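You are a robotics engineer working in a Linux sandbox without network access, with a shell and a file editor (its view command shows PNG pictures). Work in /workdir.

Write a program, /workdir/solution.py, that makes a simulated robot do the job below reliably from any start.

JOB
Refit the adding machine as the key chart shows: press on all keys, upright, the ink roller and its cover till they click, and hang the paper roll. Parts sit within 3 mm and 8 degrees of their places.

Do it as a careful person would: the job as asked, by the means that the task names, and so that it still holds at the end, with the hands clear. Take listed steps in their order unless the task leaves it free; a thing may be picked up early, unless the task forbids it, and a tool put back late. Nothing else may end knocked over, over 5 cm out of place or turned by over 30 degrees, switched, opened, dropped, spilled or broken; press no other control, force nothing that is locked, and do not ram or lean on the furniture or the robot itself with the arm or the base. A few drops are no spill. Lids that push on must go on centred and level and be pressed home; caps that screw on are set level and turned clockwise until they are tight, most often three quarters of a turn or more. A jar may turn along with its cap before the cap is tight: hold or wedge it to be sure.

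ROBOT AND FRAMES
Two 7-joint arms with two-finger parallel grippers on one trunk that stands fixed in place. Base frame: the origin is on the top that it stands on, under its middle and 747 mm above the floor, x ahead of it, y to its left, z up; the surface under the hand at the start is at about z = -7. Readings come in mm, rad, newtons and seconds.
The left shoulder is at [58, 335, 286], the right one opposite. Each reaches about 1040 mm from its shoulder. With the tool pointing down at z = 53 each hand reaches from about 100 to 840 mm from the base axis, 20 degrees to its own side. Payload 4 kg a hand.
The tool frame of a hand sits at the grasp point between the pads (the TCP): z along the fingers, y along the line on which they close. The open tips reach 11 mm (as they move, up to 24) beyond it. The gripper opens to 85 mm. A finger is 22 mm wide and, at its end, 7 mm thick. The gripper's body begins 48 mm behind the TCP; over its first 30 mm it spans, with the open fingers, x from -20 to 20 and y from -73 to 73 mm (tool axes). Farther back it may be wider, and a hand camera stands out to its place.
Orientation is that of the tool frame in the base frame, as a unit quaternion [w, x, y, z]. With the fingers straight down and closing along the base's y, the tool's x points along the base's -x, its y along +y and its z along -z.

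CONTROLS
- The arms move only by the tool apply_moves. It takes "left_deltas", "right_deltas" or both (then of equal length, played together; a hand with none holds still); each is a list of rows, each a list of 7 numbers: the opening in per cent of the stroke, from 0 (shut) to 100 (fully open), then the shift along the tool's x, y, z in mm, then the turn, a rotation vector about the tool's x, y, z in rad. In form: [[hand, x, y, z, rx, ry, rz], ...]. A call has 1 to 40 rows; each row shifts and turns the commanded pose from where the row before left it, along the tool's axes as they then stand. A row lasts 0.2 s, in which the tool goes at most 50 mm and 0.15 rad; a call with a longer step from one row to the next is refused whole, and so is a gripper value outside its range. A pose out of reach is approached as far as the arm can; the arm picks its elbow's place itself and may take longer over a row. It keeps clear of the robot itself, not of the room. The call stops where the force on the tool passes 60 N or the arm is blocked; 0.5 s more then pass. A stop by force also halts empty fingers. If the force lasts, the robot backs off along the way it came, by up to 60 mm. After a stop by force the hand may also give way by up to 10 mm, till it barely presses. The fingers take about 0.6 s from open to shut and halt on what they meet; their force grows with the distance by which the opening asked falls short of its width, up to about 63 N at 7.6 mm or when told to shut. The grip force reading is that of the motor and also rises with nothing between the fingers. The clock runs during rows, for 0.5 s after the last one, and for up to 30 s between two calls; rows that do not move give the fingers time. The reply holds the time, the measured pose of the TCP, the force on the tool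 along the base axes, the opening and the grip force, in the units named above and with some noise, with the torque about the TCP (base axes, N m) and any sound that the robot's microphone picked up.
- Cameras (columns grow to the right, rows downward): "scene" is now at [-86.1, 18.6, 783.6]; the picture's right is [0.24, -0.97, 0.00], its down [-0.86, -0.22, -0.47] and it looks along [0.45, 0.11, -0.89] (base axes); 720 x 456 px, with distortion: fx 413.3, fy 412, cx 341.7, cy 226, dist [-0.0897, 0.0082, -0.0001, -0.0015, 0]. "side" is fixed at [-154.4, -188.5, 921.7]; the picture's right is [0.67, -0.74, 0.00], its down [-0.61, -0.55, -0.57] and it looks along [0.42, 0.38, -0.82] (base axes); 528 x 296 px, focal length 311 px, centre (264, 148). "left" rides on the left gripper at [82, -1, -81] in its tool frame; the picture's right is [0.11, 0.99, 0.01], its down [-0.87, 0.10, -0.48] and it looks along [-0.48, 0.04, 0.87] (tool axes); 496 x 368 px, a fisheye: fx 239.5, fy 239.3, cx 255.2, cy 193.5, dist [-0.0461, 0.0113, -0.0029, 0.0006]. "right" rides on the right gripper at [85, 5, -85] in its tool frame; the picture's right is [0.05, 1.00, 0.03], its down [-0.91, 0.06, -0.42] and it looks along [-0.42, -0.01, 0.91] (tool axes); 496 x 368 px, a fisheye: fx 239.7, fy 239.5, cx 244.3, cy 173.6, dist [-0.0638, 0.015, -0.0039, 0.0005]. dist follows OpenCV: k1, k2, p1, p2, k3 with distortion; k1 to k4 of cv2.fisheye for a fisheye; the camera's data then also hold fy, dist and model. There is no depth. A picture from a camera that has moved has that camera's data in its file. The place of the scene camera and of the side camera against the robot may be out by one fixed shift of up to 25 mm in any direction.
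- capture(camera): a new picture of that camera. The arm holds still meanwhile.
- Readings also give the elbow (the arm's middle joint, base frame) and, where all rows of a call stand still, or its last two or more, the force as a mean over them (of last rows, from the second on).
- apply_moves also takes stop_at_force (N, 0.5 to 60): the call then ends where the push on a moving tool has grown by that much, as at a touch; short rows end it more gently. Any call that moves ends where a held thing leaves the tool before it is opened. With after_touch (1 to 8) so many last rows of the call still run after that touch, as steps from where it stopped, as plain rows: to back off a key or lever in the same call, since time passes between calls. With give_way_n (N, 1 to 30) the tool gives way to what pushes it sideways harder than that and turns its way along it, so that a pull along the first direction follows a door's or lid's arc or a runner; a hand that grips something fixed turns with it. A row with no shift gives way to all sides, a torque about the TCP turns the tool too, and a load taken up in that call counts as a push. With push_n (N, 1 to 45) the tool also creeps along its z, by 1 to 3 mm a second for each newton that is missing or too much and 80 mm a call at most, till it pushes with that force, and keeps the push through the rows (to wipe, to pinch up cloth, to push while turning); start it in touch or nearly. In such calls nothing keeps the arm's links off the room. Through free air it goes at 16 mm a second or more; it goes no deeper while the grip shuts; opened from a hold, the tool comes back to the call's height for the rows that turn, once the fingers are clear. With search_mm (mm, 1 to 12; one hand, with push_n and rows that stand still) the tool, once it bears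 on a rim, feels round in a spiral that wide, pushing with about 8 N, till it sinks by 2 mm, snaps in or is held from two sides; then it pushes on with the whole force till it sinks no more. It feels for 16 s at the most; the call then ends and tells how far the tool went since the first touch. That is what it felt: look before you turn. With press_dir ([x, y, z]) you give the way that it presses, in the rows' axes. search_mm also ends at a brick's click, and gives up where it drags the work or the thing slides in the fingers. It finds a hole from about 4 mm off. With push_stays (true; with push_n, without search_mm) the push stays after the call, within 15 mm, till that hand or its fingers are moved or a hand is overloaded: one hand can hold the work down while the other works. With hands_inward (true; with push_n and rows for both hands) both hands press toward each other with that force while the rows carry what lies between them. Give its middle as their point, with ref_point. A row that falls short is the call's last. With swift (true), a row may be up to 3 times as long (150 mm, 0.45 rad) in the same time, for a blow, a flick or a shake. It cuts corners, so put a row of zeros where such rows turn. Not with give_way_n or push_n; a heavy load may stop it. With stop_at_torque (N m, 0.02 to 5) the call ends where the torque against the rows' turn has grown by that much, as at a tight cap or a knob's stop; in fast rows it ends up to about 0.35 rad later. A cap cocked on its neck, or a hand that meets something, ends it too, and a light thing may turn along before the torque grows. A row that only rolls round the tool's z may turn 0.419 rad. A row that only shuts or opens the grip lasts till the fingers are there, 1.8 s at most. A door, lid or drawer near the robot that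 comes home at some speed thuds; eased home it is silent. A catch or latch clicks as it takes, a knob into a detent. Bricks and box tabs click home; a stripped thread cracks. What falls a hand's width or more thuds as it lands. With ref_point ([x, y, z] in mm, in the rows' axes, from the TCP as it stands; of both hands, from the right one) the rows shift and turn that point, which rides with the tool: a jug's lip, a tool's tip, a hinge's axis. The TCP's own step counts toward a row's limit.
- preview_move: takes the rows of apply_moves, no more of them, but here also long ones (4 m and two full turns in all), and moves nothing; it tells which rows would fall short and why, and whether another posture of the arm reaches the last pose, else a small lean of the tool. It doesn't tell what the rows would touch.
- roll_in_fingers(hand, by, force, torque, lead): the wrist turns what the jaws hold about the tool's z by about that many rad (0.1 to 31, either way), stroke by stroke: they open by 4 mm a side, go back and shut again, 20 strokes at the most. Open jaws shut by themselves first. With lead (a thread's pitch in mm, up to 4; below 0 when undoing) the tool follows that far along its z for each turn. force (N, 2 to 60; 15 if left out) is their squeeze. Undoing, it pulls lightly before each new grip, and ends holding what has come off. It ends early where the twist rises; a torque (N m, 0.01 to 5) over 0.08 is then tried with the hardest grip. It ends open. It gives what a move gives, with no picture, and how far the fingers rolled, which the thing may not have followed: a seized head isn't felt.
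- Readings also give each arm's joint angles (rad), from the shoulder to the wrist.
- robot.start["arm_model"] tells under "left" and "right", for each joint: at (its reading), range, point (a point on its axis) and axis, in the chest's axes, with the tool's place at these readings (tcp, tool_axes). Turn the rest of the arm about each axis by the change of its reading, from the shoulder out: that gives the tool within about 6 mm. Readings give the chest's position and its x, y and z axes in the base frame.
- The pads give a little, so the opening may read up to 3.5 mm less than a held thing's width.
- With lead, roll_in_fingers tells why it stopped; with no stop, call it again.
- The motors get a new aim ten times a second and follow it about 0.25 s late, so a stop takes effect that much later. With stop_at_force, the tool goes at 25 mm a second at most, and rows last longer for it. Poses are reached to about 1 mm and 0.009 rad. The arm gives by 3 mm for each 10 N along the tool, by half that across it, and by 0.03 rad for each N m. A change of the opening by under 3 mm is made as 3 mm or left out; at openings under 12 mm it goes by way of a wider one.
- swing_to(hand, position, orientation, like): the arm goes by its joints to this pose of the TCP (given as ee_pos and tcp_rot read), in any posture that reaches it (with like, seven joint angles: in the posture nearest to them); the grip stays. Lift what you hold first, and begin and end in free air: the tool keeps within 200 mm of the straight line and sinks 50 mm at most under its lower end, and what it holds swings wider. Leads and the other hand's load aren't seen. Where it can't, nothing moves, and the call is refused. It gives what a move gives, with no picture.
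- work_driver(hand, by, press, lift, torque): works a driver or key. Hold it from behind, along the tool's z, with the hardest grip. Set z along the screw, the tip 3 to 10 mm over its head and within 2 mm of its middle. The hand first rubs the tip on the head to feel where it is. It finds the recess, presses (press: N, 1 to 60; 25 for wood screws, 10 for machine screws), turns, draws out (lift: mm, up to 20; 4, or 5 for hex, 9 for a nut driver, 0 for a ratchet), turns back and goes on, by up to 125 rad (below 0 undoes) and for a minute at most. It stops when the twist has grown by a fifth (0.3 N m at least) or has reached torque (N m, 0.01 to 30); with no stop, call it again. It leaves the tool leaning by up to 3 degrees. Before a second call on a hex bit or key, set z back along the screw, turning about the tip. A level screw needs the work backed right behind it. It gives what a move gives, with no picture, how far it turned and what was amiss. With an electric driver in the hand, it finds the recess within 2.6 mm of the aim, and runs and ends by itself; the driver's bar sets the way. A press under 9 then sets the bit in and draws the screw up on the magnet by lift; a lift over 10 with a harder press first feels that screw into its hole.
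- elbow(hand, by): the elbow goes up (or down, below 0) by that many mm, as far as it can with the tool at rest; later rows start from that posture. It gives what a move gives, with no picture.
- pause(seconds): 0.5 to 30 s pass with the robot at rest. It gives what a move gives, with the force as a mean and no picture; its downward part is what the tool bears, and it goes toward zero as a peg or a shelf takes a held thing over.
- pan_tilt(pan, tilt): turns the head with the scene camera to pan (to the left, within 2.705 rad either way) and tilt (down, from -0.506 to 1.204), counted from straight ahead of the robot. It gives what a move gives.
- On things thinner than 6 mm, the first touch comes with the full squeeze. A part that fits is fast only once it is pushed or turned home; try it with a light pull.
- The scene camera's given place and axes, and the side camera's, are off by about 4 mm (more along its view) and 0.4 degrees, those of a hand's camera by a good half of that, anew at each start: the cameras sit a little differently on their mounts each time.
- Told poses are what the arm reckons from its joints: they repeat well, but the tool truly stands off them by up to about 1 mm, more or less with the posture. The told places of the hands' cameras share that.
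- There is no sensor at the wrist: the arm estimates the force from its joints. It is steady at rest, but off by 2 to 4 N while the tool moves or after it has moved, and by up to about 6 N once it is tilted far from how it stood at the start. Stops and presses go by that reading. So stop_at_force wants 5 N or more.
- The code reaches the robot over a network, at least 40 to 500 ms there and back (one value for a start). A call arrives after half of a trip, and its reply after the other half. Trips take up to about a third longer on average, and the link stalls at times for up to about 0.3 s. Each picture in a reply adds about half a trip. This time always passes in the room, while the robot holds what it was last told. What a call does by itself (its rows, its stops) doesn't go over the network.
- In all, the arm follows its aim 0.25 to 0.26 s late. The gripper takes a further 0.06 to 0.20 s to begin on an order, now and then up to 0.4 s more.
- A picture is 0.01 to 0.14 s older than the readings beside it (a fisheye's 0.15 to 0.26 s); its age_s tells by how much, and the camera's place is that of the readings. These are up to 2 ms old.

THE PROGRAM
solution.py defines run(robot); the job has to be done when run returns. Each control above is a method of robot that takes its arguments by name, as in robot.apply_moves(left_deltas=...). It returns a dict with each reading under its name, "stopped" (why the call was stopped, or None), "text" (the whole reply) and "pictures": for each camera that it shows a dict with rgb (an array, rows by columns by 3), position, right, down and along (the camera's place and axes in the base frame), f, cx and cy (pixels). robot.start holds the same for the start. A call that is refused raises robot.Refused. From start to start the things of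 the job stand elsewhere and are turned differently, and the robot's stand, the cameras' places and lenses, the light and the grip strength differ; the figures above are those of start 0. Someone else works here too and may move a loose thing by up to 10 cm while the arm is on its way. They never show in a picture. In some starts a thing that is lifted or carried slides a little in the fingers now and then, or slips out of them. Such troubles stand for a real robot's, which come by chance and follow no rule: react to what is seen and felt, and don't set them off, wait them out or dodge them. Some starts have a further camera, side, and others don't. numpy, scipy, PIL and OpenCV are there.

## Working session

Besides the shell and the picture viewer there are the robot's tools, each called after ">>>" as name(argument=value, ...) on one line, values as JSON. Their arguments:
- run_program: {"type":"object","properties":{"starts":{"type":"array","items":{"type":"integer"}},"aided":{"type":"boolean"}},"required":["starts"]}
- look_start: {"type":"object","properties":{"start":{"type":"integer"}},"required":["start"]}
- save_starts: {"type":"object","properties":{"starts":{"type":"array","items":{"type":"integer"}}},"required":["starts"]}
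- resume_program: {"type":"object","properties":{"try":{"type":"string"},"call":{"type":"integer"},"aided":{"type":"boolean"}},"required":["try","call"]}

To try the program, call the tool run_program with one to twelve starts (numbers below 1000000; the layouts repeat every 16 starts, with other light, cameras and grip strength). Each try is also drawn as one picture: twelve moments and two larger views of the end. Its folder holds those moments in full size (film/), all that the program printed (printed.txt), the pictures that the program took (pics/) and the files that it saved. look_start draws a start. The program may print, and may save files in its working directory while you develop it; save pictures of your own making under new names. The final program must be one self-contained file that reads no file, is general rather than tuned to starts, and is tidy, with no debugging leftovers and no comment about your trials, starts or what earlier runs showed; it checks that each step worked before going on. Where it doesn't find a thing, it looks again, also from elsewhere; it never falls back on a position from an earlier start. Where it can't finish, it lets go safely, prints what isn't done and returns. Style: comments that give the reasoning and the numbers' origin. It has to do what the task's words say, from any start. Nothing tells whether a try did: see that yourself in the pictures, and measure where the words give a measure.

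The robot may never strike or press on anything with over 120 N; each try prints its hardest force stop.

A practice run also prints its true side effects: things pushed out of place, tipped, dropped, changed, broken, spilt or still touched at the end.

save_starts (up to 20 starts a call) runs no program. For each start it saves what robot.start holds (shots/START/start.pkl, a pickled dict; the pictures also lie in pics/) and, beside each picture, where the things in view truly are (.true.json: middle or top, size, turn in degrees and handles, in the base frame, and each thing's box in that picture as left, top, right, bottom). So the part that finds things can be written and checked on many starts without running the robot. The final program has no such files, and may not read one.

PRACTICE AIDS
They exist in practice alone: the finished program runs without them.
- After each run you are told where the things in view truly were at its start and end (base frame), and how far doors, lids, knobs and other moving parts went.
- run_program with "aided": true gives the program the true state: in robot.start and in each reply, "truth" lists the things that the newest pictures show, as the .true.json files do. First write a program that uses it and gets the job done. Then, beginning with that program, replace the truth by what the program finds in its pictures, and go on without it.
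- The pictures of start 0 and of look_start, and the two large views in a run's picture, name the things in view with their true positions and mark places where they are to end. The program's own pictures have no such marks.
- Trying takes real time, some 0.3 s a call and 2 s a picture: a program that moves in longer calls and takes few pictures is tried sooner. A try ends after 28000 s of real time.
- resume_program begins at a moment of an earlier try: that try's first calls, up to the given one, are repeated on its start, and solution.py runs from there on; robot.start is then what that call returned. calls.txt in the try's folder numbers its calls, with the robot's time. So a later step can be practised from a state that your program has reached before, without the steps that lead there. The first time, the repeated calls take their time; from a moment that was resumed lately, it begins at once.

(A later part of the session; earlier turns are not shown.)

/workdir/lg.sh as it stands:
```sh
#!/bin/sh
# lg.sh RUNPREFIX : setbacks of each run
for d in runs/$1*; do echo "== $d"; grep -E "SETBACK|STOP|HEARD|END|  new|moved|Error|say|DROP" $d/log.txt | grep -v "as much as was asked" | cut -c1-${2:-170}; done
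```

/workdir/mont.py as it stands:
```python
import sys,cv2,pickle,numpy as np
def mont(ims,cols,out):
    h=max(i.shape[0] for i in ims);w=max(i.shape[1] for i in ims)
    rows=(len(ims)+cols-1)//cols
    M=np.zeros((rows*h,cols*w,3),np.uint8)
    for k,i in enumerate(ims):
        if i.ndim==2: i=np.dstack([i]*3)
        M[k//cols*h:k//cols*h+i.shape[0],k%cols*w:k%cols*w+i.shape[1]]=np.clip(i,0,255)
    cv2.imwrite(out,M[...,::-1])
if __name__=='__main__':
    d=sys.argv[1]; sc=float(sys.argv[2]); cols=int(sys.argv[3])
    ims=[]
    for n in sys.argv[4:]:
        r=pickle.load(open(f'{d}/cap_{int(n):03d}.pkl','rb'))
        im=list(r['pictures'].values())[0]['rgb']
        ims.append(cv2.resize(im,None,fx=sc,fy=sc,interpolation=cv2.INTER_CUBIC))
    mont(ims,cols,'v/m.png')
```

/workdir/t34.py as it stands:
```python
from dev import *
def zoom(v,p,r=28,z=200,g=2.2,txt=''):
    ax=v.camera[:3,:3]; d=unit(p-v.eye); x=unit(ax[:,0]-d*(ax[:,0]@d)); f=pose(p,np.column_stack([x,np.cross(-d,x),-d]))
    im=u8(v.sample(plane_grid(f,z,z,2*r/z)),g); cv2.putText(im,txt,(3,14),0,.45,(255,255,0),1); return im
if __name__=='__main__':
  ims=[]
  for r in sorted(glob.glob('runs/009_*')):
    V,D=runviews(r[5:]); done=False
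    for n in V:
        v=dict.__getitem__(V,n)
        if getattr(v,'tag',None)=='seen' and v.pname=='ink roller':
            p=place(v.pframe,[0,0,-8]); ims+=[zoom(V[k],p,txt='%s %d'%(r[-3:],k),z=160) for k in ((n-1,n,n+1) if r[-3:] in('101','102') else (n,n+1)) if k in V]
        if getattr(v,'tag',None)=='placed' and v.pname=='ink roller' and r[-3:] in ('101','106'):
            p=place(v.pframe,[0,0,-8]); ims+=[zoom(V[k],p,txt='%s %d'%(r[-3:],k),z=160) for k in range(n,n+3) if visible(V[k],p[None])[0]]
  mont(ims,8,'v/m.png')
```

```bash
cd /workdir && cat src/f_parts.py
```

```text
# ----------------------------------------------------------------------------
# The parts and their legends
# ----------------------------------------------------------------------------
# Pen strokes traced from close pictures of the caps, in mm from a cap's middle: lines (x, y, x, y) and
# arcs (x, y, radius x, radius y, from, to in degrees). The signs stand above the middle, and the
# 8 has the smaller loop on top, which tells which way up those keys go.
STROKES = {
    "0": [(0, 0, 2.9, 5.1, 0, 360)],
    "1": [(-2.6, 3.8, 0.1, 5.1), (0.4, 5.1, 0.4, -4.6), (-2.7, -4.9, 3.2, -4.9)],
    "2": [(-0.1, 2.9, 2.8, 2.3, -20, 165), (2.2, 1.1, -2.7, -3.4), (-3.3, -4.9, 3, -4.9)],
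    "3": [(-0.2, 2.9, 2.8, 2.2, -55, 165), (-0.2, -2.4, 3, 2.5, -165, 95)],
    "4": [(1.9, 5.1, 1.9, -5.2), (0.9, 5, -3.3, -0.9), (-3.8, -2.6, 3.6, -2.6)],
    "5": [(2.3, 5.1, -2.2, 5.1), (-2.6, 5, -2.9, 0.3), (-0.3, -2, 3.2, 3, -150, 135)],
    "6": [(0, -0.7, 2.4, 2.4, 0, 360), (0.1, 2, 2.6, 3.3, 50, 210), (-3.3, -6, 3.3, -6)],
    "7": [(-3.1, 5, 3, 5), (2.5, 3.5, 0.2, -0.4), (-0.3, -1.5, -1.2, -5.2)],
    "8": [(0, 2.8, 2.7, 2.5, 0, 360), (0, -2.4, 3, 2.7, 0, 360)],
    "9": [(-0.2, 2.7, 2.4, 2.4, 0, 360), (-0.3, -0.1, 2.7, 3.2, -130, 30), (-3.3, -6, 3.3, -6)],
    "point": [(0, 0, 0.6, 0.8, 0, 360)],
    "plus": [(-3.3, 0.7, 3.3, 0.7), (0, 4.1, 0, -2.7)],
    "minus": [(-3.3, 2.3, 3.3, 2.3)],
    "times": [(-2.9, 3.6, 2.9, -2.2), (2.9, 3.6, -2.9, -2.2)],
    "divide": [(-3.3, 0.7, 3.3, 0.7), (0, 3.6, 0, 4.1), (0, -2.2, 0, -2.7)],
    "equals": [(-3.3, 3.3, 3.3, 3.3), (-3.3, -1.1, 3.3, -1.1)],
    "clear": [(0.2, 0.2, 4.6, 5.1, 35, 325)],
}
CELLS_SPANNED = {"0": (2, 1), "plus": (1, 2), "equals": (1, 2)}
# Where each paint lies from white among the hues (see hues): direction and its play in degrees, and the
# least and most distance. The boards have orange's direction, but stay within 0.8 of white.
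PAINTS = {"white": (0, 180, 0, 0.1), "grey": (198, 50, 0.06, 0.32), "blue": (203, 22, 0.33, 3),
          "red": (47, 13, 0.4, 3), "orange": (24, 9, 0.88, 3), "purple": (138, 25, 0.2, 3)}
PAINT_OF = {"plus": "blue", "minus": "blue", "times": "blue", "divide": "blue", "clear": "red",
            "equals": "orange", "ink roller": "purple", "cover": "grey"}


class Mark:
    """A legend or the dark mouth of a socket, drawn at ten pixels a mm. The sign is 1 for pale ink.

    It is matched within an ellipse that stays on its face, and counts in full from some contrast on.
    """

    def __init__(self, scale, sign, window, contrast):
        self.scale, self.sign, self.window, self.contrast = scale, sign, np.array(window), contrast
        self.drawing, self.blurred = np.zeros((241, 241), np.float32), {}

    @classmethod
    def legend(cls, name, scale):
        mark = cls(scale, 1 if PAINT_OF.get(name) in ("blue", "red") else -1, (8.3, 8.3), 0.05)
        pen = (152, 122) if name in "689" else (166, 134)       # its half axes, in sixteenths of a pixel
        for x, y, a, b, *span in STROKES[name]:
            if span:
                angles = np.linspace(*span, 90) * DEG
                path = np.column_stack([x + a * np.cos(angles), y + b * np.sin(angles)])
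            else:
                path = np.linspace((x, y), (a, b), 40)
            for spot in np.round(path * [160, -160] + 16 * 120).astype(int).tolist():
                cv2.ellipse(mark.drawing, spot, pen, 0, 0, 360, 1.0, -1, shift=4)
        return mark

    @classmethod
    def mouth(cls, width, height, window, scale):
        mark = cls(scale, -1, window, 0.13)
        mark.drawing[np.all(np.abs(plane_grid(np.eye(4), 241, 241, 0.2)) < [width, height, 1], -1)] = 1
        return mark

    def ink(self, spots, blur):
        """How much of the mark lies at some spots of its face, seen with a blur."""
        blur = max(0.1, round(blur / self.scale, 1))
        if blur not in self.blurred:
            self.blurred[blur] = cv2.GaussianBlur(self.drawing, (0, 0), 10 * blur)
        x, y = np.moveaxis(10 * spots / self.scale, -1, 0)
        return map_coordinates(self.blurred[blur], [120 - y, 120 + x], order=1)


def catalogue(scale):
    """All parts by name. Their sizes at scale 1 are triangulated, and gauged between the jaws."""
    parts, socket = [], Mark.mouth(7.5, 7.5, (7.5, 7.5), scale)
    for name in STROKES:
        size = 19.0 + PITCH * (np.array(CELLS_SPANNED.get(name, (1, 1))) - 1)
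        parts.append(Block(name, scale * np.array([*size, 15.0]), 1.5, socket, Mark.legend(name, scale)))
    parts += [Block("ink roller", scale * np.array([29.8, 17.8, 16.2]), 3.0, Mark.mouth(14, 8, (11.5, 4), scale)),
              Block("cover", scale * np.array([84.3, 48.4, 28.7]), 1.2, Mark.mouth(14, 6, (9, 5), 4 * scale)), Roll(scale)]
    return {part.name: part for part in parts}


def paint_of(part):
    return PAINT_OF.get(part.name, "white")


def kind(part):
    """Parts of one kind differ in nothing but their legends."""
    return paint_of(part), *part.size


def hues(rgb):
    """Warmth (red over blue) and redness (red over green) as logs. Shade leaves both unchanged."""
    logs = np.log(np.maximum(rgb, 0) + 4)
    return logs[..., :1] - logs[..., :0:-1]


def paints(view, picture):
    """For each paint, and for bare wood, where a picture taken from a view shows it."""
    white, wood = view.tints
    tones = hues(cv2.GaussianBlur(picture, (0, 0), 0.8)) - white
    bearing, distance = np.arctan2(tones[..., 1], tones[..., 0]), norm(tones)
    shown = {paint: (np.abs(wrap(bearing - direction * DEG)) <= play * DEG) & (least <= distance) & (distance < most)
             for paint, (direction, play, least, most) in PAINTS.items()}
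    shown["wood"] = (tones[..., 0] > wood) & (tones[..., 1] < 0.6 * tones[..., 0] + 0.07) & ~shown["orange"]
    shown["white"] &= ~shown["wood"]
    shown["grey"] |= shown["white"]
    return shown


def lit_paints(view, picture):
    """The same for top faces alone. That sets white and grey parts off from the darker machine and robot."""
    shown = paints(view, picture)
    light = picture.mean(-1) / np.median([*view.rgb[paints(view, view.rgb)["wood"]][::50].mean(-1), view.rgb.mean()])
    shown["white"] &= light > 0.98      # against the wood, the machine shows at most 0.9 and a white key over 1.1
    shown["grey"] &= light > 0.72
    return shown


def read_marks(view, face, marks, reach, angles, shading=0):
    """Matches marks of one scale within a reach of a frame's origin, in its x-y plane.

    Light that changes with height as a polynomial of the degree given by shading is ignored.
    Returns (correlation, index of the mark, pose) for each mark and angle, the best first.
    """
    eye = np.linalg.solve(face, [*view.eye, 1])[:3]
    pixel = norm(eye) / view.focal[0]
    smear = np.array([-1.2, 0, 1.2])[:, None, None] * pixel * eye[:2] / eye[2]     # of a pixel on a slanting face
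    step = 0.6 * marks[0].scale
    slack = round(reach / step)
    side = 2 * int(marks[0].window.max() / 0.6) + 1
    spots = plane_grid(np.eye(4), side, side, step)[..., :2]
    inside = norm(spots / marks[0].window) < marks[0].scale
    picture = view.sample(plane_grid(face, side + 2 * slack, side + 2 * slack, step)).mean(-1)
    windows = sliding_window_view(picture, inside.shape)[..., inside].reshape(-1, inside.sum())
    trends = np.linalg.qr((spots[inside] @ face[2, :2])[:, None] ** np.arange(shading + 1))[0]

    def evened(rows):
        return rows - rows @ trends @ trends.T

    # Wood grain can look like a mark too, but only faintly so.
    contrast = evened(windows).std(1) / (windows.mean(1) + 1)
    windows = unit(evened(windows)) * np.minimum(1, contrast / marks[0].contrast)[:, None]
    shifts = plane_grid(np.eye(4), 2 * slack + 1, 2 * slack + 1, step).reshape(-1, 3)
    turned = np.array([(spots[inside] + smear) @ turn(Z * angle)[:2, :2] for angle in angles])
    matches = []
    for index, mark in enumerate(marks):
        scores = mark.sign * unit(evened(mark.ink(turned, pixel).sum(1))) @ windows.T
        matches += [(row.max(), index, face @ pose(shifts[row.argmax()], turn(Z * angle)))
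                    for row, angle in zip(scores, angles)]
    return sorted(matches, key=lambda match: -match[0])


def read_legend(view, frame, keys, reach, angles=np.arange(36) * 10 * DEG):
    """Sightings of some keys of one kind near a pose, by their legends, the best first."""
    top = keys[0].top
    return [Sighting(score, keys[index], face @ inverse(top))
            for score, index, face in read_marks(view, frame @ top, [key.glyph for key in keys], reach, angles)]


class Sighting:
    """A place where a part seems to lie. From a score of SURE on, it is no mere patch of the part's paint."""
    SURE = 0.8

    def __init__(self, score, part, frame):
        self.score, self.part, self.frame = score, part, frame

    @property
    def spot(self):
        return self.frame[:3, 3]


def footprints(mask, known, size, step):
    """Finds rectangles of a size in a mask. Returns (fit from 0 to 1, row, column, angle) for each."""
    side = 2 * int((norm(size) / 2 + 12) / step) + 1
    spots = plane_grid(np.eye(4), side, side, step)[..., :2]
    angles = np.arange(0, 180 if size[0] != size[1] else 90, 15) * DEG
    scores = []
    for angle in angles:
        outside = (np.abs(spots @ turn(Z * angle)[:2, :2]) - size / 2).max(-1)
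        # The ring keeps 5 mm off, as a part's flanks show too.
        inner, ring = (np.float32(zone / zone.sum()) for zone in (outside < -1, (outside > 5) & (outside < 11)))
        scores.append(cv2.filter2D(np.float32(mask), -1, inner) ** 2
                      - cv2.filter2D(np.float32(mask + 0.5 * ~known), -1, ring))
    best = cv2.GaussianBlur(np.max(scores, 0), (0, 0), 0.7)
    peaks = np.argwhere((best == cv2.dilate(best, np.ones((13, 13), np.uint8))) & (best > 0.45))
    return [(best[r, c], r, c, angles[np.argmax([score[r, c] for score in scores])]) for r, c in peaks]


def spot_parts(view, parts, middle, radius, blockers=()):
    """Looks for upright parts by their paint, size and legend round a point of the surface that they lie on."""
    found = []
    for (paint, *size), group in itertools.groupby(sorted(parts, key=kind), kind):
        group, step = list(group), min(size[:2]) / 12
        side = 2 * int((radius + max(size)) / step)
        grid = plane_grid(pose(middle + Z * 0.7 * size[2]), side, side, step)
        known = visible(view, grid, blockers)
        mask = np.uint8(known & paints(view, view.sample(grid))[paint])
        if group[0].glyph:
            mask = cv2.morphologyEx(mask, cv2.MORPH_CLOSE, np.ones((5, 5), np.uint8))     # fills the legend
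        for fit, row, column, angle in footprints(mask, known, np.array(size[:2]), step):
            spot = grid[row, column] - Z * 0.2 * size[2]
            if norm((spot - middle)[:2]) > radius:
                continue
            if group[0].glyph is None:
                found.append(Sighting(fit, group[0], pose(spot, turn(Z * angle))))
                continue
            angles = np.arange(36) * 10 * DEG
            if size[0] != size[1]:
                angles = angles[np.abs(np.sin(angles - angle)) < 0.5]
            read = read_legend(view, pose(spot), group, 7, angles)[0]
            if read.score > 0.62:
                found.append(Sighting(0.7 * read.score + 0.3 * fit, read.part, read.frame))
    return distinct(found)


def spot_strays(view, parts, middle, radius, blockers=()):
    """Looks for patches of the parts' paints, of a size that they could show however they lie, in a level plane."""
    step, found = 1.5, []
    side = 2 * int((radius + 60) / step)
    grid = plane_grid(pose(middle), side, side, step)
    known, shown = visible(view, grid, blockers), lit_paints(view, view.sample(grid))
    for part in {kind(part): part for part in parts}.values():
        short, medium, long = np.sort(part.size) / step
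        mask = cv2.morphologyEx(np.uint8(known & shown[paint_of(part)]), cv2.MORPH_CLOSE, disc(7))
        _, _, stats, centres = cv2.connectedComponentsWithStats(cv2.morphologyEx(mask, cv2.MORPH_OPEN, disc(7)))
        for area, (column, row) in zip(stats[1:, cv2.CC_STAT_AREA], centres[1:].round().astype(int)):
            if 0.4 * short * medium < area < 3.5 * medium * long and norm(grid[row, column] - middle) < radius:
                found.append(Sighting(0.5 - 0.1 * abs(math.log(area / medium / long)), part, pose(grid[row, column])))
    return found


def disc(cells):
    return cv2.getStructuringElement(cv2.MORPH_ELLIPSE, (cells, cells))


def distinct(sightings):
    """The best sighting of each place, the best of all first."""
    kept = []
    for sighting in sorted(sightings, key=lambda s: -s.score):
        if all(np.any(np.abs(place(inverse(other.frame), sighting.spot))[:2] > other.part.size[:2] / 2 + 4)
               for other in kept):
            kept.append(sighting)
    return kept


def paint_share(view, part, spot):
    """How much of a small disc round a point shows a part's paint. The socket's mouth is left out."""
    facing = pose(spot, turn(swing_between(Z, unit(view.eye - spot))))
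    grid = plane_grid(facing, 12, 12, part.size.min() / 12)
    ring = np.abs(norm(grid - spot) / part.size.min() - 0.4) < 0.12
    seen = ring & visible(view, grid)
    return np.sum(paints(view, view.sample(grid))[paint_of(part)] & seen) / max(seen.sum(), 20)


def likeness(part, frame, view):
    """How well a view bears out that a part lies upright at a pose, from 0 to 1."""
    share = paint_share(view, part, frame[:3, 3])
    return min(read_legend(view, frame, [part], 1.2, [0])[0].score, 5 * share) if part.glyph else share


class Gauge:
    """Close views of one part, from which it is measured. The first looks straight down on it."""

    def __init__(self, views, blockers=(), backdrop=()):
        self.views, self.blockers, self.backdrop = views, blockers, backdrop

    def fits(self, guesses, margin, blurs, spreads=(5, 5, 8, 0.3, 0.3, 0.2), rounds=6, fineness=50):
        """Fits some guesses to the same pixels. Returns them with the best first."""
        corners = np.vstack([guess.part.corners(guess.frame) for guess in guesses])
        patches = [Patch(view, corners, margin, self.blockers, self.backdrop, fineness) for view in self.views]
        patches = [patch for patch in patches if patch.share > 0.5]
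        if len(patches) < 2:
            raise Setback(f"the {guesses[0].part.name} was not seen from two sides")
        fits = [(guess.part, *fit_part(guess.part, patches, guess.frame, spreads, blurs, rounds)) for guess in guesses]
        return sorted((Sighting(-rest, part, frame) for part, frame, rest in fits), key=lambda fit: -fit.score)

    def polished(self, guess):
        """The last, sharp fit. A part either lies flat or leans on something, at the least a board's 8 mm."""
        part, frame = guess.part, guess.frame
        lying, size = uppermost(frame, part.size)
        tilt = swing_between(lying[:3, 2], Z)
        turns = np.full(3, 0.2)
        if isinstance(part, Roll):
            frame = pose(frame[:3, 3], turn(Z * heading(frame[:3, 0])) @ turn(-Y * math.asin(frame[2, 0])))
            turns[0] = 0
        elif norm(tilt) < 0.7 * 8 / norm(size[:2]) and not self.backdrop:
            frame = nudged(frame, [0, 0, 0, *tilt])
            turns *= np.abs(frame[2, :3]).round()
        return self.fits([Sighting(0, part, frame)], 3.5, (0.5, 0), [5, 5, 8, *turns])[0]

    def upright_key(self, sighting, keys):
        """Which of some keys of one kind lies legend up at a sighting, and how."""
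        def readings(*where):
            matches, taken = read_legend(self.views[0], *where), []
            for match in matches:
                if match.score > matches[0].score - 0.1 and all(
                        match.part is not other.part or gap_between(match.frame, other.frame)[1] > 25 * DEG
                        for other in taken):
                    taken.append(match)
            return taken[:6]

        rough = self.fits(readings(sighting.frame, keys, 5), 6, (2.2, 1, 0))[0]
        # With the outline known, the legend reads without distortion.
        key = self.polished(self.fits(readings(rough.frame, keys, 1.2, np.arange(4) * 90 * DEG), 3, (0,))[0])
        key.score = min(likeness(key.part, key.frame, view) for view in self.views)
        if read_marks(self.views[0], key.frame @ key.part.top, [key.part.socket], 0.6, [0])[0][0] > key.score:
            key.score = 0.0
        return key

    def locate(self, sighting):
        """The middle of the lump of space near a sighting that shows the part's paint in all views."""
        part, step = sighting.part, sighting.part.size.min() / 7
        reach = np.arange(-30, 31) * step
        space = sighting.spot + np.stack(np.meshgrid(reach, reach, reach), -1)
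        points, misses = space.reshape(len(reach), -1, 3), 0
        for view in self.views:
            pixels = view.project(points).astype(np.float32)
            shown = cv2.morphologyEx(np.uint8(paints(view, view.rgb)[paint_of(part)]), cv2.MORPH_CLOSE, disc(5))
            shown = cv2.remap(shown, pixels[..., 0], pixels[..., 1], cv2.INTER_NEAREST)
            misses = misses + np.where(visible(view, points, self.blockers), 1 - shown, 0.6)
        solid = 0.3 ** misses * lit_paints(self.views[0], self.views[0].sample(points))[paint_of(part)]
        for box in itertools.chain(*self.backdrop):
            solid *= box.distance(points) > 2
        solid = gaussian_filter(solid.reshape(space.shape[:3]), 2)
        peak = np.argmax(solid / (1 + (norm((space - sighting.spot)[..., :2]) / part.size.max()) ** 2))
        lumps, _ = label(solid >= 0.5 * solid.flat[peak])
        return space[(lumps == lumps.flat[peak]) & (norm(space - space.reshape(-1, 3)[peak]) < part.size.max())].mean(0)

    def outline(self, sighting, parts):
        """Which kind of some parts of one paint lies at a sighting, and how. The views go all round it."""
        guesses = []
        for part in {kind(part): part for part in parts}.values():
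            middle = self.locate(Sighting(0, part, sighting.frame))
            sides = [0 * X] if isinstance(part, Roll) else [0 * X, X * math.pi / 2, Y * math.pi / 2, X * math.pi]
            tilts = np.array([0 * X, X, -X, Y, -Y]) * 9 / part.size.min()
            guesses += [Sighting(0, part, pose(middle, turn(Z * angle) @ turn(tilt) @ turn(side)))
                        for angle, tilt, side in itertools.product(np.arange(8) * math.pi / 8, tilts, sides)]
        size = sighting.part.size.min()
        spreads = [size / 2] * 3 + [0.3] * 3
        guesses = self.fits(guesses, 0.2 * size, (0.15 * size,), [0] * 6, rounds=1, fineness=14)[:12]
        guesses = self.fits(guesses, 0.4 * size, (0.15 * size, 0.07 * size), spreads, 4, fineness=22)[:5]
        return self.fits(guesses, 0.25 * size, (0.06 * size, 0), spreads, 4)[0]

    def ways(self, outline, parts, expected):
        """The ways that some parts could fill an outline, scored by the marks on their faces, the best first.

        Where no mark shows, the part lies as expected. That counts for more if it was set on its side.
        """
        size, trust = outline.part.size, 0.4 if abs(expected[2, 2]) < 0.5 else 0.02
        alike = [part for part in parts if kind(part) == kind(outline.part)]
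        ways = [self.marked(alike, outline.frame @ pose(rotation=way)) for way in CUBE_TURNS
                if np.abs(np.abs(size @ way) - size).max() < 4.5]
        for way in ways:
            way.score += trust * way.frame[:3, 2] @ expected[:3, 2]
        return sorted(ways, key=lambda way: -way.score)

    def confirmed(self, guess):
        """The last fit, scored by how well its paint and its edges show in the views."""
        found = self.polished(guess)
        views = [view for view in self.views if visible(view, found.spot[None], self.blockers)[0]]
        edges = np.median([contour_match(view, found.part, found.frame, [found.frame]) for view in views])
        found.score = min(1.0, 2 * edges, *(2 * paint_share(view, found.part, found.spot) for view in views))
        log("  confirmed", edges, np.array([paint_share(view, found.part, found.spot) for view in views]))  #DEV
        return found

    def marked(self, alike, frame):
        """Scores a pose by how well legend and socket show on the faces where it puts them."""
        part, score = alike[0], 0.0
        for plane, marks in ((part.underside, [part.socket]), (part.top, [key.glyph for key in alike if key.glyph])):
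            face = frame @ plane
            steepness, view = max(((unit(view.eye - face[:3, 3]) @ face[:3, 2], view) for view in self.views
                                   if visible(view, face[None, :3, 3], self.blockers)[0]),
                                  key=lambda option: option[0], default=(0, None))
            if marks and steepness > 0.25:
                match, index, _ = read_marks(view, face, marks, 1.2, [0], 2 if face[2, 2] < 0.7 else 0)[0]
                # Mere shading on a blank face correlates by up to 0.6, which is where this turns negative.
                part, score = alike[index], score - math.log(1 - max(match, 0) ** 2) - 0.5
        return Sighting(score, part, frame)
```

```bash
cd /workdir && cat src/a_base.py src/b_arm.py devtail.py x_drop.py
```

```text
import collections
import contextlib
import copy
import functools
import itertools
import math

import cv2
import numpy as np
from numpy.lib.stride_tricks import sliding_window_view
from scipy.ndimage import gaussian_filter, gaussian_filter1d, label, map_coordinates
from scipy.optimize import least_squares, linear_sum_assignment
from scipy.spatial.transform import Rotation

# ----------------------------------------------------------------------------
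# Geometry. Lengths are in mm, angles in rad, poses are 4 x 4 matrices.
# ----------------------------------------------------------------------------
X, Y, Z = np.eye(3)
DEG = math.pi / 180
FINGERS_DOWN = np.diag([1.0, -1.0, -1.0])   # tool axes: camera toward +x, fingers down


def turn(vector):
    return cv2.Rodrigues(np.asarray(vector, float))[0]


def turn_of(matrix):
    return Rotation.from_matrix(matrix).as_rotvec()


def pose(position=(0, 0, 0), rotation=np.eye(3)):
    result = np.eye(4)
    result[:3, :3], result[:3, 3] = rotation, position
    return result


def inverse(frame):
    return pose(-frame[:3, :3].T @ frame[:3, 3], frame[:3, :3].T)


def place(frame, points):
    """Points given in a frame, expressed in that frame's parent."""
    return np.asarray(points, float) @ frame[:3, :3].T + frame[:3, 3]


def shifted(frame, shift):
    return pose(frame[:3, 3] + shift, frame[:3, :3])


def norm(vectors):
    return np.linalg.norm(vectors, axis=-1)


def unit(vectors):
    return vectors / (norm(vectors)[..., None] + 1e-12)


def wrap(angle):
    return (angle + math.pi) % (2 * math.pi) - math.pi


def heading(vector):
    return math.atan2(vector[1], vector[0])


def angle_about(axis, start, end):
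    return math.atan2(np.cross(start, end) @ axis, start @ end)


def swing_between(start, end):
    """The shortest rotation vector that takes one unit vector to another."""
    axis = np.cross(start, end)
    if norm(axis) < 1e-6 and start @ end < 0:
        return math.pi * unit(np.cross(start, [1.0, 0.3, 0.1]))
    return unit(axis) * math.atan2(norm(axis), start @ end)


def gap_between(a, b):
    """Distance and angle between two poses."""
    return norm(a[:3, 3] - b[:3, 3]), norm(turn_of(a[:3, :3].T @ b[:3, :3]))


class Setback(Exception):
    """A step did not work; the caller may look again and retry."""


class Missing(Setback):
    """A part is not where it was expected."""


class Lost(Setback):
    """A part has left the hand without being home."""


# ----------------------------------------------------------------------------
# Pictures
# ----------------------------------------------------------------------------
class View:
    """One picture with its lens and the pose of its camera."""

    def __init__(self, picture):
        self.rgb = np.asarray(picture["rgb"], np.float32)
        axes = np.column_stack([picture["right"], picture["down"], picture["along"]])
        self.camera = pose(picture["position"], Rotation.from_matrix(axes).as_matrix())
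        self.focal = np.array([picture["f"], picture.get("fy", picture["f"])])
        self.centre = np.array([picture["cx"], picture["cy"]])
        self.dist = np.array(picture.get("dist", np.zeros(5)), float)
        self.fisheye = picture.get("model") == "fisheye"
        self.tool = self.gap = self.tints = None    # of the hand that carries the camera

    @property
    def eye(self):
        return self.camera[:3, 3]

    def project(self, points):
        q = (np.asarray(points, float) - self.eye) @ self.camera[:3, :3]
        k = self.dist
        if self.fisheye:
            r = np.hypot(q[..., 0], q[..., 1]) + 1e-9
            angle = np.arctan2(r, q[..., 2])
            flat = q[..., :2] * (angle * self._stretch(angle) / r)[..., None]
        else:
            x, y = np.moveaxis(np.clip(q[..., :2] / np.maximum(q[..., 2:], 1), -1.5, 1.5), -1, 0)
            r2 = x * x + y * y
            gain = 1 + r2 * (k[0] + r2 * (k[1] + r2 * k[4]))
            flat = np.stack([x * gain + 2 * k[2] * x * y + k[3] * (r2 + 2 * x * x),
                             y * gain + 2 * k[3] * x * y + k[2] * (r2 + 2 * y * y)], -1)
        return flat * self.focal + self.centre

    def _stretch(self, angle):
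        a2, k = angle * angle, self.dist
        return 1 + a2 * (k[0] + a2 * (k[1] + a2 * (k[2] + a2 * k[3])))

    def rays(self, pixels):
        flat = (np.asarray(pixels, float) - self.centre) / self.focal
        if self.fisheye:
            angle = radius = norm(flat)[..., None] + 1e-9
            for _ in range(7):
                angle = radius / self._stretch(angle)
            q = np.concatenate([flat * np.sin(angle) / radius, np.cos(angle)], -1)
        else:
            flat = cv2.undistortPoints(flat.reshape(-1, 1, 2), np.eye(3), self.dist).reshape(flat.shape)
            q = unit(np.concatenate([flat, np.ones_like(flat[..., :1])], -1))
        return q @ self.camera[:3, :3].T

    def sample(self, points):
        """The colours seen at an array (rows, columns, 3) of points."""
        pixels = self.project(points).astype(np.float32)
        return cv2.remap(self.rgb, pixels[..., 0], pixels[..., 1], cv2.INTER_CUBIC,
                         borderMode=cv2.BORDER_REPLICATE)


def plane_grid(frame, width, height, step):
    """Points of a frame's x-y plane, laid out as a picture with x right and y up."""
    across = (np.arange(width) - (width - 1) / 2) * step
    up = ((height - 1) / 2 - np.arange(height)) * step
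    return frame[:3, 3] + across[None, :, None] * frame[:3, 0] + up[:, None, None] * frame[:3, 1]


# ----------------------------------------------------------------------------
# Arms
# ----------------------------------------------------------------------------
STROKE = 85.0
TOUCH = 8.0     # N; the force reading wanders by up to 4 N while the tool moves


class Arm:
    """One arm with its gripper and hand camera."""

    def __init__(self, robot, side):
        self.robot, self.side = robot, side
        self.reply = robot.start
        model = robot.start["arm_model"][side]
        joints = np.array(model["point"]) + robot.start["chest position"]
        self.shoulder = np.array([joints[0, 0], joints[0, 1], joints[1, 2]])
        self.upper, self.fore = norm(joints[3] - joints[1]), norm(joints[5] - joints[3])
        self.hand = norm(np.array(model["tcp"]) - model["point"][5])
        self.sense = np.sign(model["axis"][0][2])   # the arms count their twists oppositely
        self.limits = np.array(model["range"])[:, 1]
        self.opening = STROKE
        self.clicks = 0
        self.told_mount = inverse(self.tool) @ View(self._picture()).camera
        self.mount = self.told_mount
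        self.tints = None       # see Machine.tints; known once the camera is calibrated

    @property
    def tool(self):
        w, x, y, z = self.reply[self.side + "_tcp_rot"]
        return pose(self.reply[self.side + "_ee_pos"], Rotation.from_quat([x, y, z, w]).as_matrix())

    @property
    def force(self):
        return np.array(self.reply[self.side + "_contact_force"])

    @property
    def gap(self):
        return self.reply[self.side + "_finger_gap"]

    @property
    def joints(self):
        return np.array(self.reply[self.side + "_joint angles"])

    @property
    def swivel(self):
        """How far the elbow has swung from straight up, about the line from the shoulder to the wrist."""
        line = unit(self.tool[:3, 3] - self.hand * self.tool[:3, 2] - self.shoulder)
        elbow = np.array(self.reply[self.side + "_elbow"]) - self.shoulder
        return angle_about(line, np.cross(line, Z), np.cross(line, elbow))

    def _picture(self):
        return self.robot.capture(camera=self.side)["pictures"][self.side]

    def _take(self, reply):
        self.reply = reply
        self.clicks += any(sound in str(reply.get("heard")) for sound in ("snap", "click"))

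    def rest(self, seconds=0.5):
        self._take(self.robot.pause(seconds=seconds))

    def look(self):
        view = View(self._picture())
        view.tool, view.gap, view.tints = view.camera @ inverse(self.told_mount), self.gap, self.tints
        view.camera = view.tool @ self.mount
        return view

    def posture(self, tool):
        """The joint angles for a tool pose with the elbow straight up, or None if it is out of reach."""
        reach = tool[:3, 3] - self.hand * tool[:3, 2] - self.shoulder
        length = norm(reach)
        bend = (length ** 2 - self.upper ** 2 - self.fore ** 2) / (2 * self.upper * self.fore)
        if not math.cos(self.limits[3] - 0.02) < bend < math.cos(0.35) or norm(reach[:2]) < 150:
            return None
        normal = turn(Z * heading(reach)) @ Y
        lift = math.acos((self.upper + self.fore * bend) / length)
        upper = turn(-normal * lift) @ unit(reach)
        fore = unit(reach - self.upper * upper)
        hinge = unit(np.cross(fore, tool[:3, 2]))
        angles = np.array([self.sense * heading(reach), angle_about(normal, Z, upper), 0, math.acos(bend),
                           -self.sense * angle_about(fore, normal, hinge), angle_about(hinge, fore, tool[:3, 2]),
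                           -self.sense * angle_about(tool[:3, 2], -hinge, tool[:3, 1])])
        # To bend the wrist backward, through straight, the arm would swing its elbow out.
        return angles if abs(angles[4]) < 1.4 and np.all(np.abs(angles[5:]) < self.limits[5:] - 0.2) else None

    def elbow_at(self, angles):
        return self.shoulder + self.upper * turn(Z * self.sense * angles[0]) @ turn(Y * angles[1]) @ Z

    def polar(self, tool, joints):
        """Bearing, radius, height, lean (two numbers) and roll of a pose, as seen from the shoulder.

        The roll is 0 with the camera outward, and is counted the way that the last joint has to turn.
        """
        offset = tool[:3, 3] - self.shoulder
        rotation = turn(-Z * heading(offset)) @ tool[:3, :3]
        lean = swing_between(-Z, rotation[:, 2])
        twist = self.sense * joints[6]
        roll = twist + wrap(heading(turn(-lean) @ rotation[:, 0]) - twist)
        return np.array([heading(offset), norm(offset[:2]), tool[2, 3], lean[0], lean[1], roll])

    def from_polar(self, values):
        bearing, radius, height, lean_x, lean_y, roll = values
        outward = turn(Z * bearing)
        position = self.shoulder * [1, 1, 0] + radius * outward[:, 0] + height * Z
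        return pose(position, outward @ turn([lean_x, lean_y, 0]) @ turn(Z * roll) @ FINGERS_DOWN)

    def route(self, goal, height):
        """Poses that lead up to a height, round the shoulder and down to a goal."""
        start, end = self.polar(self.tool, self.joints), self.polar(goal, self.posture(goal))
        start[2], end[2] = max(height, start[2]), max(height, end[2])
        change = end - start
        length = math.hypot(change[0] * max(start[1], end[1]), change[1], change[2])
        count = max(1, math.ceil(max(length / 42, (abs(change[0] + change[5]) + norm(change[3:5])) / 0.135)))
        return [self.from_polar(start + change * k / count) for k in range(count + 1)] + [goal]

    def rows(self, poses, step=45.0):
        """Rows for apply_moves through some poses. They count from the measured pose, so errors do not add up."""
        rows, at = [], self.tool
        for goal in poses:
            shift, rotation = goal[:3, 3] - at[:3, 3], turn_of(at[:3, :3].T @ goal[:3, :3])
            count = max(1, math.ceil(max(norm(shift) / step, norm(rotation) / 0.14)))
            for index in range(count):
                axes = at[:3, :3] @ turn(rotation * index / count)
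                rows.append([100 * self.opening / STROKE, *(shift @ axes / count), *(rotation / count)])
            at = goal
        return [[float(value) for value in row] for row in rows]

    def move(self, poses, step=45.0, still=2, **options):
        """Goes through some poses and stands still for some rows. Tells whether it got there without a stop."""
        rows = self.rows(list(poses) + [poses[-1]] * still, step)
        for first in range(0, len(rows), 40):
            self._take(self.robot.apply_moves(**{self.side + "_deltas": rows[first:first + 40]}, **options))
            if self.reply["stopped"]:
                return False
        return True

    def follow(self, route):
        """Goes along a route through free air. The elbow creeps sideways on the way, so it is raised now and then."""
        for first in range(0, len(route), 15):
            if not self.move(route[first:first + 15]):
                raise Setback(self.reply["stopped"])
            if abs(self.swivel) > 0.17:
                self._take(self.robot.elbow(hand=self.side, by=300))

    def can_follow(self, poses):
        """Asks the robot, which also knows where the arm would meet its own body."""
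        rows = self.rows(poses[::-1][::math.ceil(len(poses) / 12)][::-1], 1000)
        return len(rows) > 40 or "every row" in self.robot.preview_move(**{self.side + "_deltas": rows})["text"]

    def reach(self, goal, tolerance=2.0):
        """Moves straight to a pose through free air, and corrects what the motors leave over."""
        for _ in range(4):
            distance, angle = gap_between(self.tool, goal)
            if distance < tolerance and angle < max(0.012, tolerance / 100):
                return
            if not self.move([goal]):
                raise Setback(self.reply["stopped"])
        if gap_between(self.tool, goal)[0] > tolerance + 1.5 or gap_between(self.tool, goal)[1] > 0.05:
            raise Setback(f"the {self.side} arm fell short of a pose")

    def feel(self, goal, force=TOUCH, step=3.0):
        """Moves slowly toward a pose. Tells whether it met something on the way."""
        return not self.move([goal], step, still=0, stop_at_force=force)

    def grip(self, opening):
        self.opening = float(np.clip(opening, 0, STROKE))
        self.move([self.tool], still=1)

    def unfold(self, goal):
        """Swings to a pose in the posture with the elbow up, which later moves then keep."""
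        x, y, z, w = Rotation.from_matrix(goal[:3, :3]).as_quat().tolist()
        self._take(self.robot.swing_to(hand=self.side, position=goal[:3, 3].tolist(), orientation=[w, x, y, z],
                                       like=self.posture(goal).tolist()))


import pickle, time, traceback
_S = dict(pics=0, calls=0, clock=0, views=[], file=None, t0=0, q3=0, ey=0)
def _f(a):
    if isinstance(a,(float,np.floating)): return '%.2f'%a
    if isinstance(a,np.ndarray): return np.array2string(a,precision=2,suppress_small=True,max_line_width=200)
    return str(a)
def log(*a):
    if _S['file']: print('%d c%d p%d'%(_S['clock'],_S['calls'],_S['pics']),*map(_f,a),file=_S['file'],flush=True)
    else: print(*map(_f,a))
class _R:
    def __init__(s,r): s.r=r; s.start=r.start; s.Refused=r.Refused
    def __getattr__(s,n):
        def call(**k):
            _S['calls']+=1; r=getattr(s.r,n)(**k); _S['clock']=r.get('clock',_S['clock'])
            if n=='capture': _S['pics']+=1; _S['truth']=r.get('truth')
            if n=='preview_move' and 'every row' not in r['text']: log('   preview',r['text'][:200])
            if n=='swing_to': log('   swing',r['left_joint angles'],r['right_joint angles'],r['stopped'])
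            if r.get('heard') and r['heard']!='snap': log('   HEARD',r['heard'])
            if r.get('stopped') and ('stop_at_force' not in k or 'as much as was asked' not in r['stopped']): log('   STOP',r['stopped'])
            for a in('left','right'):
                if a+'_elbow' in r and _S['pics']>2: _S['q3']=max(_S['q3'],abs(r[a+'_joint angles'][2])); _S['ey']=max(_S['ey'],r[a+'_elbow'][1])
            return r
        return call
def dev_start(robot):
    _S['file']=open('log.txt','w'); _S['t0']=time.time(); look=Arm.look; init=Job.__init__
    def jinit(s,r): _S['job']=s; init(s,r)
    def logged(s):
        v=look(s); d=dict(v.__dict__); d['rgb']=v.rgb.astype(np.uint8); m=_S['job'].machine
        d.update(truth={t['name']:t for t in _S['truth'] or []},clock=_S['clock'],n=_S['pics'],side=s.side,mframe=m.frame,mscale=m.scale,fitted={p.name:f for p,f in m.fitted.items()}); _S['views'].append(d); return v
    Arm.look=logged; Job.__init__=jinit
    return _R(robot)
def dev_end(job):
    log('END real %.0f cpu %.0f'%(time.time()-_S['t0'],time.process_time()),'q3',_S['q3'],'elbow y',_S['ey'],'missing',[n for n,p in job.parts.items() if p not in job.machine.fitted])
    d=job.desk
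    pickle.dump(dict(views=_S['views'],chart=d and (d.chart.frame,d.chart.scale),cells=d and d.cells),open('views.pkl','wb'))
def say(t): log('   say',t) if 'Setback' not in t else None
def mark(view,tag,part=None,frame=None,count=1):
    _S['views'][-1].update(tag=tag,pname=part and part.name,pframe=frame,count=count); return view


_rng=np.random.default_rng(); _done=set(); _bring=Job.bring
def bring(self):
    arm,hold=self.arm,self.load; part=hold.part
    if part not in _done:
        _done.add(part)
        if _rng.random()<(0.25 if part.glyph else 0.8):
            goal=self.machine.frame@self.best_seat(arm,hold)[1]@hold.tool; goal[2,3]=max(self.desk.level+CRUISE,goal[2,3]+50)
            route=arm.route(goal,goal[2,3]); k=_rng.integers(1,len(route)+1)
            arm.follow(route[:k]); o=arm.opening; arm.grip(hold.width+8); log('DROP',part.name,arm.tool[:3,3],place(inverse(self.machine.frame),arm.tool[:3,3])); arm.grip(o)
    return _bring(self)
Job.bring=bring
```

```bash
cd /workdir && ls runs | tail -12 && ./lg.sh 014_start103 150 | uniq | head -90
```

```text
011_start99
012_start99
013_start101
013_start102
013_start108
013_start99
014_start101
014_start103
014_start105
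014_start106
014_start107
014_start108
== runs/014_start103
710 c446 p89    HEARD thud
710 c446 p89 DROP 3 [339.6 306.8 131.9] [-151.85   26.49  140.03]
714 c449 p90 SETBACK the 3 slipped out [245.3 164.8 131.5] 13.70 
717 c451 p91   new [('3', 0.93, 340, 309, 4)]
809 c516 p102 SETBACK the 8 is not where it was seen [346.8 275.4  71.7] 85.20 
813 c519 p103   new [('8', 0.94, 327, 368, 4)]
949 c602 p117    STOP stopped in row 22 (left hand): the arm was blocked (upper arm on something outside); the commanded pose is now the measured one
949 c602 p117 SETBACK stopped in row 22 (left hand): the arm was blocked (upper arm on something outside); the commanded pose is now the measured one 
987 c625 p120 DROP 1 [237.7 194.2 132.2] [-29.12 -62.71 140.58]
990 c628 p121 SETBACK the 1 slipped out [251.2 215.8 131.4] 13.70 
992 c630 p122   new [('point', 0.47, 225, 187, 39)]
1297 c817 p154    HEARD thud
1297 c817 p154 DROP plus [338.2  -8.  130.7] [161.62  59.76 139.62]
1301 c820 p155 SETBACK the plus slipped out [229.6 140.5 130.8] 13.70 
1303 c822 p156   new [('plus', 0.49, 352, 32, 3)]
1539 c987 p181 DROP 5 [275.5 187.8 131.2] [-25.85 -24.87 140.09]
1542 c990 p182 SETBACK the 5 slipped out [274.3 188.5 131.2] 13.70 
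1545 c992 p183   new [('point', 0.5, 323, 189, 38)]
1680 c1064 p196 SETBACK the right arm fell short of a pose [159.   89.5 277.6] 19.70 
1685 c1070 p196 SETBACK2 the right arm fell short of a pose 19.70 
1691 c1076 p196 SETBACK2 the right arm fell short of a pose 19.70 
1697 c1082 p196 SETBACK2 the right arm fell short of a pose 19.70 
1700 c1085 p196    HEARD thud
1707 c1088 p196 END real 1347 cpu 142 q3 1.73 elbow y 590.90 missing ['5', 'point', 'plus', 'ink roller', 'cover', 'paper roll']
```

```bash
cd /workdir && grep -n "times" runs/014_start103/log.txt | cut -c1-200; awk '$1>=930 && $1<=1010' runs/014_start103/log.txt | cut -c1-190; echo; awk '$1>=1530' runs/014_start103/log.txt | cut -c1-190 | head -50; cat dev.py | head -70; cat t33.py t44.py
```

```text
6:168 c82 p29 survey [('plus', 0.99, 318, -316, 4), ('clear', 0.98, 142, 377, 4), ('minus', 0.98, 238, -261, 4), ('divide', 0.98, 312, 309, 4), ('2', 0.98, 182, -254, 4), ('times', 0.98, 191, 344, 4),
33:306 c176 p45 seen times 0.95 0.98 [192.22 345.45   7.04] -64.57 tilt 0.00
37:334 c193 p47 set down times True [-0.11 -0.3  -0.57] [235.    33.    -0.38] 0
38:343 c199 p49 seen times 0.95 0.98 [233.75  32.76   6.39] -21.09 tilt 0.00
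46:366 c215 p52   landed times False [ 0.09 -0.42  3.7 ] [-1.6  0.7  0.4] 0 19.70
933 c594 p117   landed equals True [ 0.41  0.11 -0.23] [-0.1  1.3  0. ] 0 45.10
940 c599 p117   press 15 True [-0.71  0.23  0.12] 0
942 c600 p117   press 28 True [-1.01  0.23 -0.98] 1
949 c602 p117    STOP stopped in row 22 (left hand): the arm was blocked (upper arm on something outside); the commanded pose is now the measured one
949 c602 p117 SETBACK stopped in row 22 (left hand): the arm was blocked (upper arm on something outside); the commanded pose is now the measured one [299.2 457.3 331. ] 0.00 
958 c605 p117    swing [-0.237, 0.073, 0.072, 1.806, -0.002, 1.265, 0.78] [-0.476, -0.093, 0.028, 1.873, 0.002, 1.358, 0.805] None
971 c614 p119 seen 1 0.96 0.97 [155.28  48.24   6.32] -35.41 tilt 0.00
971 c615 p119 grasp 0.69 19.53 28.53 lean 0 [  1.32 389.89  24.86   0.     0.     1.2 ]
977 c619 p120   there 0.67 0.00 [0. 0. 0.] True
982 c622 p120   gap 19.70 19.53 27.70 [ 0.09  0.   -0.14]
987 c625 p120 DROP 1 [237.7 194.2 132.2] [-29.12 -62.71 140.58]
990 c628 p121 SETBACK the 1 slipped out [251.2 215.8 131.4] 13.70 
992 c630 p122   new [('point', 0.47, 225, 187, 39)]

1539 c987 p181 DROP 5 [275.5 187.8 131.2] [-25.85 -24.87 140.09]
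1542 c990 p182 SETBACK the 5 slipped out [274.3 188.5 131.2] 13.70 
1545 c992 p183   new [('point', 0.5, 323, 189, 38)]
1571 c1007 p188   ways [(2.58, '5', 0.1, 0.0, -1.0), (2.58, '5', 0.1, 0.0, -1.0), (-0.13, '5', -0.1, -0.0, 1.0), (-0.15, 'point', -0.1, -0.0, 1.0)]
1571 c1007 p188   confirmed 0.64 [1.   0.98 0.98 1.   1.  ]
1571 c1007 p188 seen 5 0.50 1.00 [322.81 193.3   55.23] -156.76 tilt 171.87
1571 c1007 p188 grasp 8.64 19.53 28.53 lean -0.61 [  1.08 571.53  69.32   0.36  -0.43  -2.21]
1585 c1011 p189   there 0.60 0.00 [0. 2. 0.] True
1595 c1018 p189   gap 19.70 19.53 28.10 [ 0.67 -0.74 -0.15]
1612 c1028 p190 set down 5 True [ 0.08  0.07 -0.16] [267.   -31.     0.87] 1
1640 c1044 p195   ways [(2.43, '5', 0.7, -0.7, 0.0), (0.29, 'point', 0.7, -0.7, 0.0), (-0.01, 'point', -0.7, 0.7, -0.0), (-0.01, 'point', -0.7, 0.7, -0.0)]
1640 c1044 p195   confirmed 0.47 [1.   0.81 0.88 0.73 0.56]
1640 c1044 p195 seen 5 0.49 0.94 [267.58 -31.01   9.6 ] -134.88 tilt 90.00
1640 c1044 p195 grasp 8.59 19.53 28.53 lean -0.61 [  0.92 361.2   24.73   0.61  -0.08  -1.7 ]
1662 c1051 p196   there 0.84 0.00 [ 1. -1.  0.] True
1670 c1057 p196   gap 19.70 19.53 27.80 [0.13 0.23 0.08]
1680 c1064 p196 SETBACK the right arm fell short of a pose [159.   89.5 277.6] 19.70 
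1685 c1070 p196 SETBACK2 the right arm fell short of a pose 19.70 
1691 c1076 p196 SETBACK2 the right arm fell short of a pose 19.70 
1697 c1082 p196 SETBACK2 the right arm fell short of a pose 19.70 
1697 c1082 p196 Traceback (most recent call last):
  File "solution.py", line 2138, in fetch
    ~~~~~~~~~~~~~~~~~~~~~~~~~~~~~~~~~~~~~~~~~~~~~~~~~~~~~~~~~~~~~~~~~~~~^^
  File "solution.py", line 2050, in set_down
    self.travel(shifted(tool, 60 * Z), CRUISE + radius)
    ~~~~~~~~~~~^^^^^^^^^^^^^^^^^^^^^^^^^^^^^^^^^^^^^^^^
  File "solution.py", line 1624, in travel
    arm.reach(goal, tolerance)
    ~~~~~~~~~^^^^^^^^^^^^^^^^^
  File "solution.py", line 317, in reach
    raise Setback(f"the {self.side} arm fell short of a pose")
<run_path>.Setback: the right arm fell short of a pose
During handling of the above exception, another exception occurred:
Traceback (most recent call last):
  File "solution.py", line 2268, in run
    step()
    ~~~~^^
  File "solution.py", line 2242, in work
    self.fetch(sighting)
    ~~~~~~~~~~^^^^^^^^^^
  File "solution.py", line 2146, in fetch
    self.recover(sighting.part)
    ~~~~~~~~~~~~^^^^^^^^^^^^^^^
  File "solution.py", line 2177, in recover
    raise Setback(f"the {part.name} could not be set down")
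<run_path>.Setback: the 5 could not be set down
1700 c1085 p196    HEARD thud
1707 c1088 p196 END real 1347 cpu 142 q3 1.73 elbow y 590.90 missing ['5', 'point', 'plus', 'ink roller', 'cover', 'paper roll']
import glob,pickle,copy,time,sys,os
for _f in sorted(glob.glob('/workdir/src/*.py')): exec(compile(open(_f).read(),_f,'exec'))
from mont import mont
np.set_printoptions(precision=2,suppress=True,linewidth=200)
DATA={int(f.split('start')[1].split('/')[0]):f for f in glob.glob('/workdir/runs/00[678]_start*/data.pkl')}
def load(n):
    D=pickle.load(open(DATA[n],'rb')); D['views']=[]
    for d in D['data']:
        if 'pic' not in d: continue
        v=View(d['pic']); v.tag=d['tag']; v.side=d['side']; v.truth={t['name']:t for t in d['truth']}
        if d['side']!='scene': v.tool=v.camera@inverse(D['mount'][d['side']]); v.gap=d['gap']
        D['views'].append(v)
    D['s']=D['truth']['adding machine']['size'][1]/267
    return D
def sel(D,tag=None,side=None): return [v for v in D['views'] if (tag is None or v.tag==tag) and (side is None or v.side==side)]
def u8(im,g=1): return np.ascontiguousarray(np.clip(im*g,0,255).astype(np.uint8))
def calibrated(n):
    cal=pickle.load(open('/workdir/cal.pkl','rb')); D=load(n); D['machine']={}
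    D['views']=[v for v in D['views'] if v.side=='scene' or (n,v.side) in cal]
    for v in D['views']:
        if v.side!='scene': v.camera=v.tool@cal[n,v.side][0]
    for side in ('left','right'):
        if (n,side) in cal: _,fr,sc=cal[n,side]; D['machine'][side]=Machine(shifted(fr,Z*(sc-D['s'])*200),D['s'])
    for side,k in D['machine'].items():
        t=k.tints(sel(D,'machine',side))
        for v in sel(D,None,side): v.tints=t
    D['z']=D['machine']['right'].frame[2,3]
    return D
def runviews(run):
    D=pickle.load(open(glob.glob('/workdir/runs/%s*/views.pkl'%run)[0] if not os.path.exists('/workdir/runs/%s/views.pkl'%run) else '/workdir/runs/%s/views.pkl'%run,'rb')); V={}
    for d in D['views']:
        v=View.__new__(View); v.__dict__.update(d); V[d['n']]=v
    class L(dict):
        def __getitem__(s,k):
            v=copy.copy(dict.__getitem__(s,k)); v.rgb=v.rgb.astype(np.float32); return v
    return L(V),D
def log(*a): print(*a)
def mark(v,*a): return v
class FakeRobot:
    class Refused(Exception): pass
    def __init__(s): s.start=pickle.load(open(glob.glob('/workdir/shots/*/start.pkl')[0],'rb'))
    def capture(s,camera): return s.start
    def preview_move(s,**k): return {'text':'every row'}
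def replay(run,upto):
    V,D=runviews(run); job=Job(FakeRobot()); last=V[max(n for n in V if n<=upto)]
    job.machine=Machine(last.mframe,last.mscale); job.parts=catalogue(last.mscale)
    job.machine.fitted={job.parts[k]:f for k,f in last.fitted.items()}
    job.desk=Desk(job.machine,Chart(*D['chart']),job.arms)
    for n in V:
        if n>upto: break
        v=V[n]; a=getattr(job,v.side); a.mount=inverse(v.tool)@v.camera; a.tints=v.tints; job.arm=a
        if v.tints is not None and getattr(v,'tag','seen') in('seen','drop'): job.desk.note(v)
        if n<=29: job.desk.find_walls()
    return job,V
def mapimg(job):
    d=job.desk; im=np.array([[60,60,60],[220,60,60],[200,200,160]],np.uint8)[d.cells]
    for w in d.walls: im[w.distance(d.grid+100*Z)<0]//=2
    im[(d.relief()[1][1]<0)&(d.cells==1)]//=np.uint8([2,1,1])
    return np.ascontiguousarray(np.rot90(im))
from dev import *
ims=[]
for a in sys.argv[1:]:
    r,ns=a.split(':'); V,D=runviews(r)
    for n in ns.split(','):
        im=cv2.resize(u8(V[int(n)].rgb,1.15),(372,276),interpolation=cv2.INTER_AREA); cv2.putText(im,r[-3:]+' '+n,(5,20),0,.6,(255,255,0),2); ims.append(im)
mont(ims,4 if len(ims)>3 else len(ims),'v/m.png')
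# t44.py run:lastpic,lastpic ... draws 'seen' groups with the fitted box
from dev import *
from t41 import draw
from t34 import zoom
def group(V,n):
    last=V[n]; return [V[k] for k in range(n-last.count+1,n+1)],last
if __name__=='__main__':
  ims=[]
  for a in sys.argv[1:]:
    r,ns=a.split(':'); V,D=runviews(r)
    for n in ns.split(','):
        raw=n.endswith('r'); n=int(n.rstrip('r'))
        vs,last=group(V,n); part=catalogue(last.mscale)[last.pname]; R=part.size.max()*.5+10
        ims+=[zoom(v,last.pframe[:3,3],R,180,1.5,str(v.n)) if raw else draw(v,part,last.pframe,R,180,str(v.n)) for v in vs]+[np.zeros((180,180,3))]*(5-len(vs))
  mont(ims,5,'v/m.png')
```

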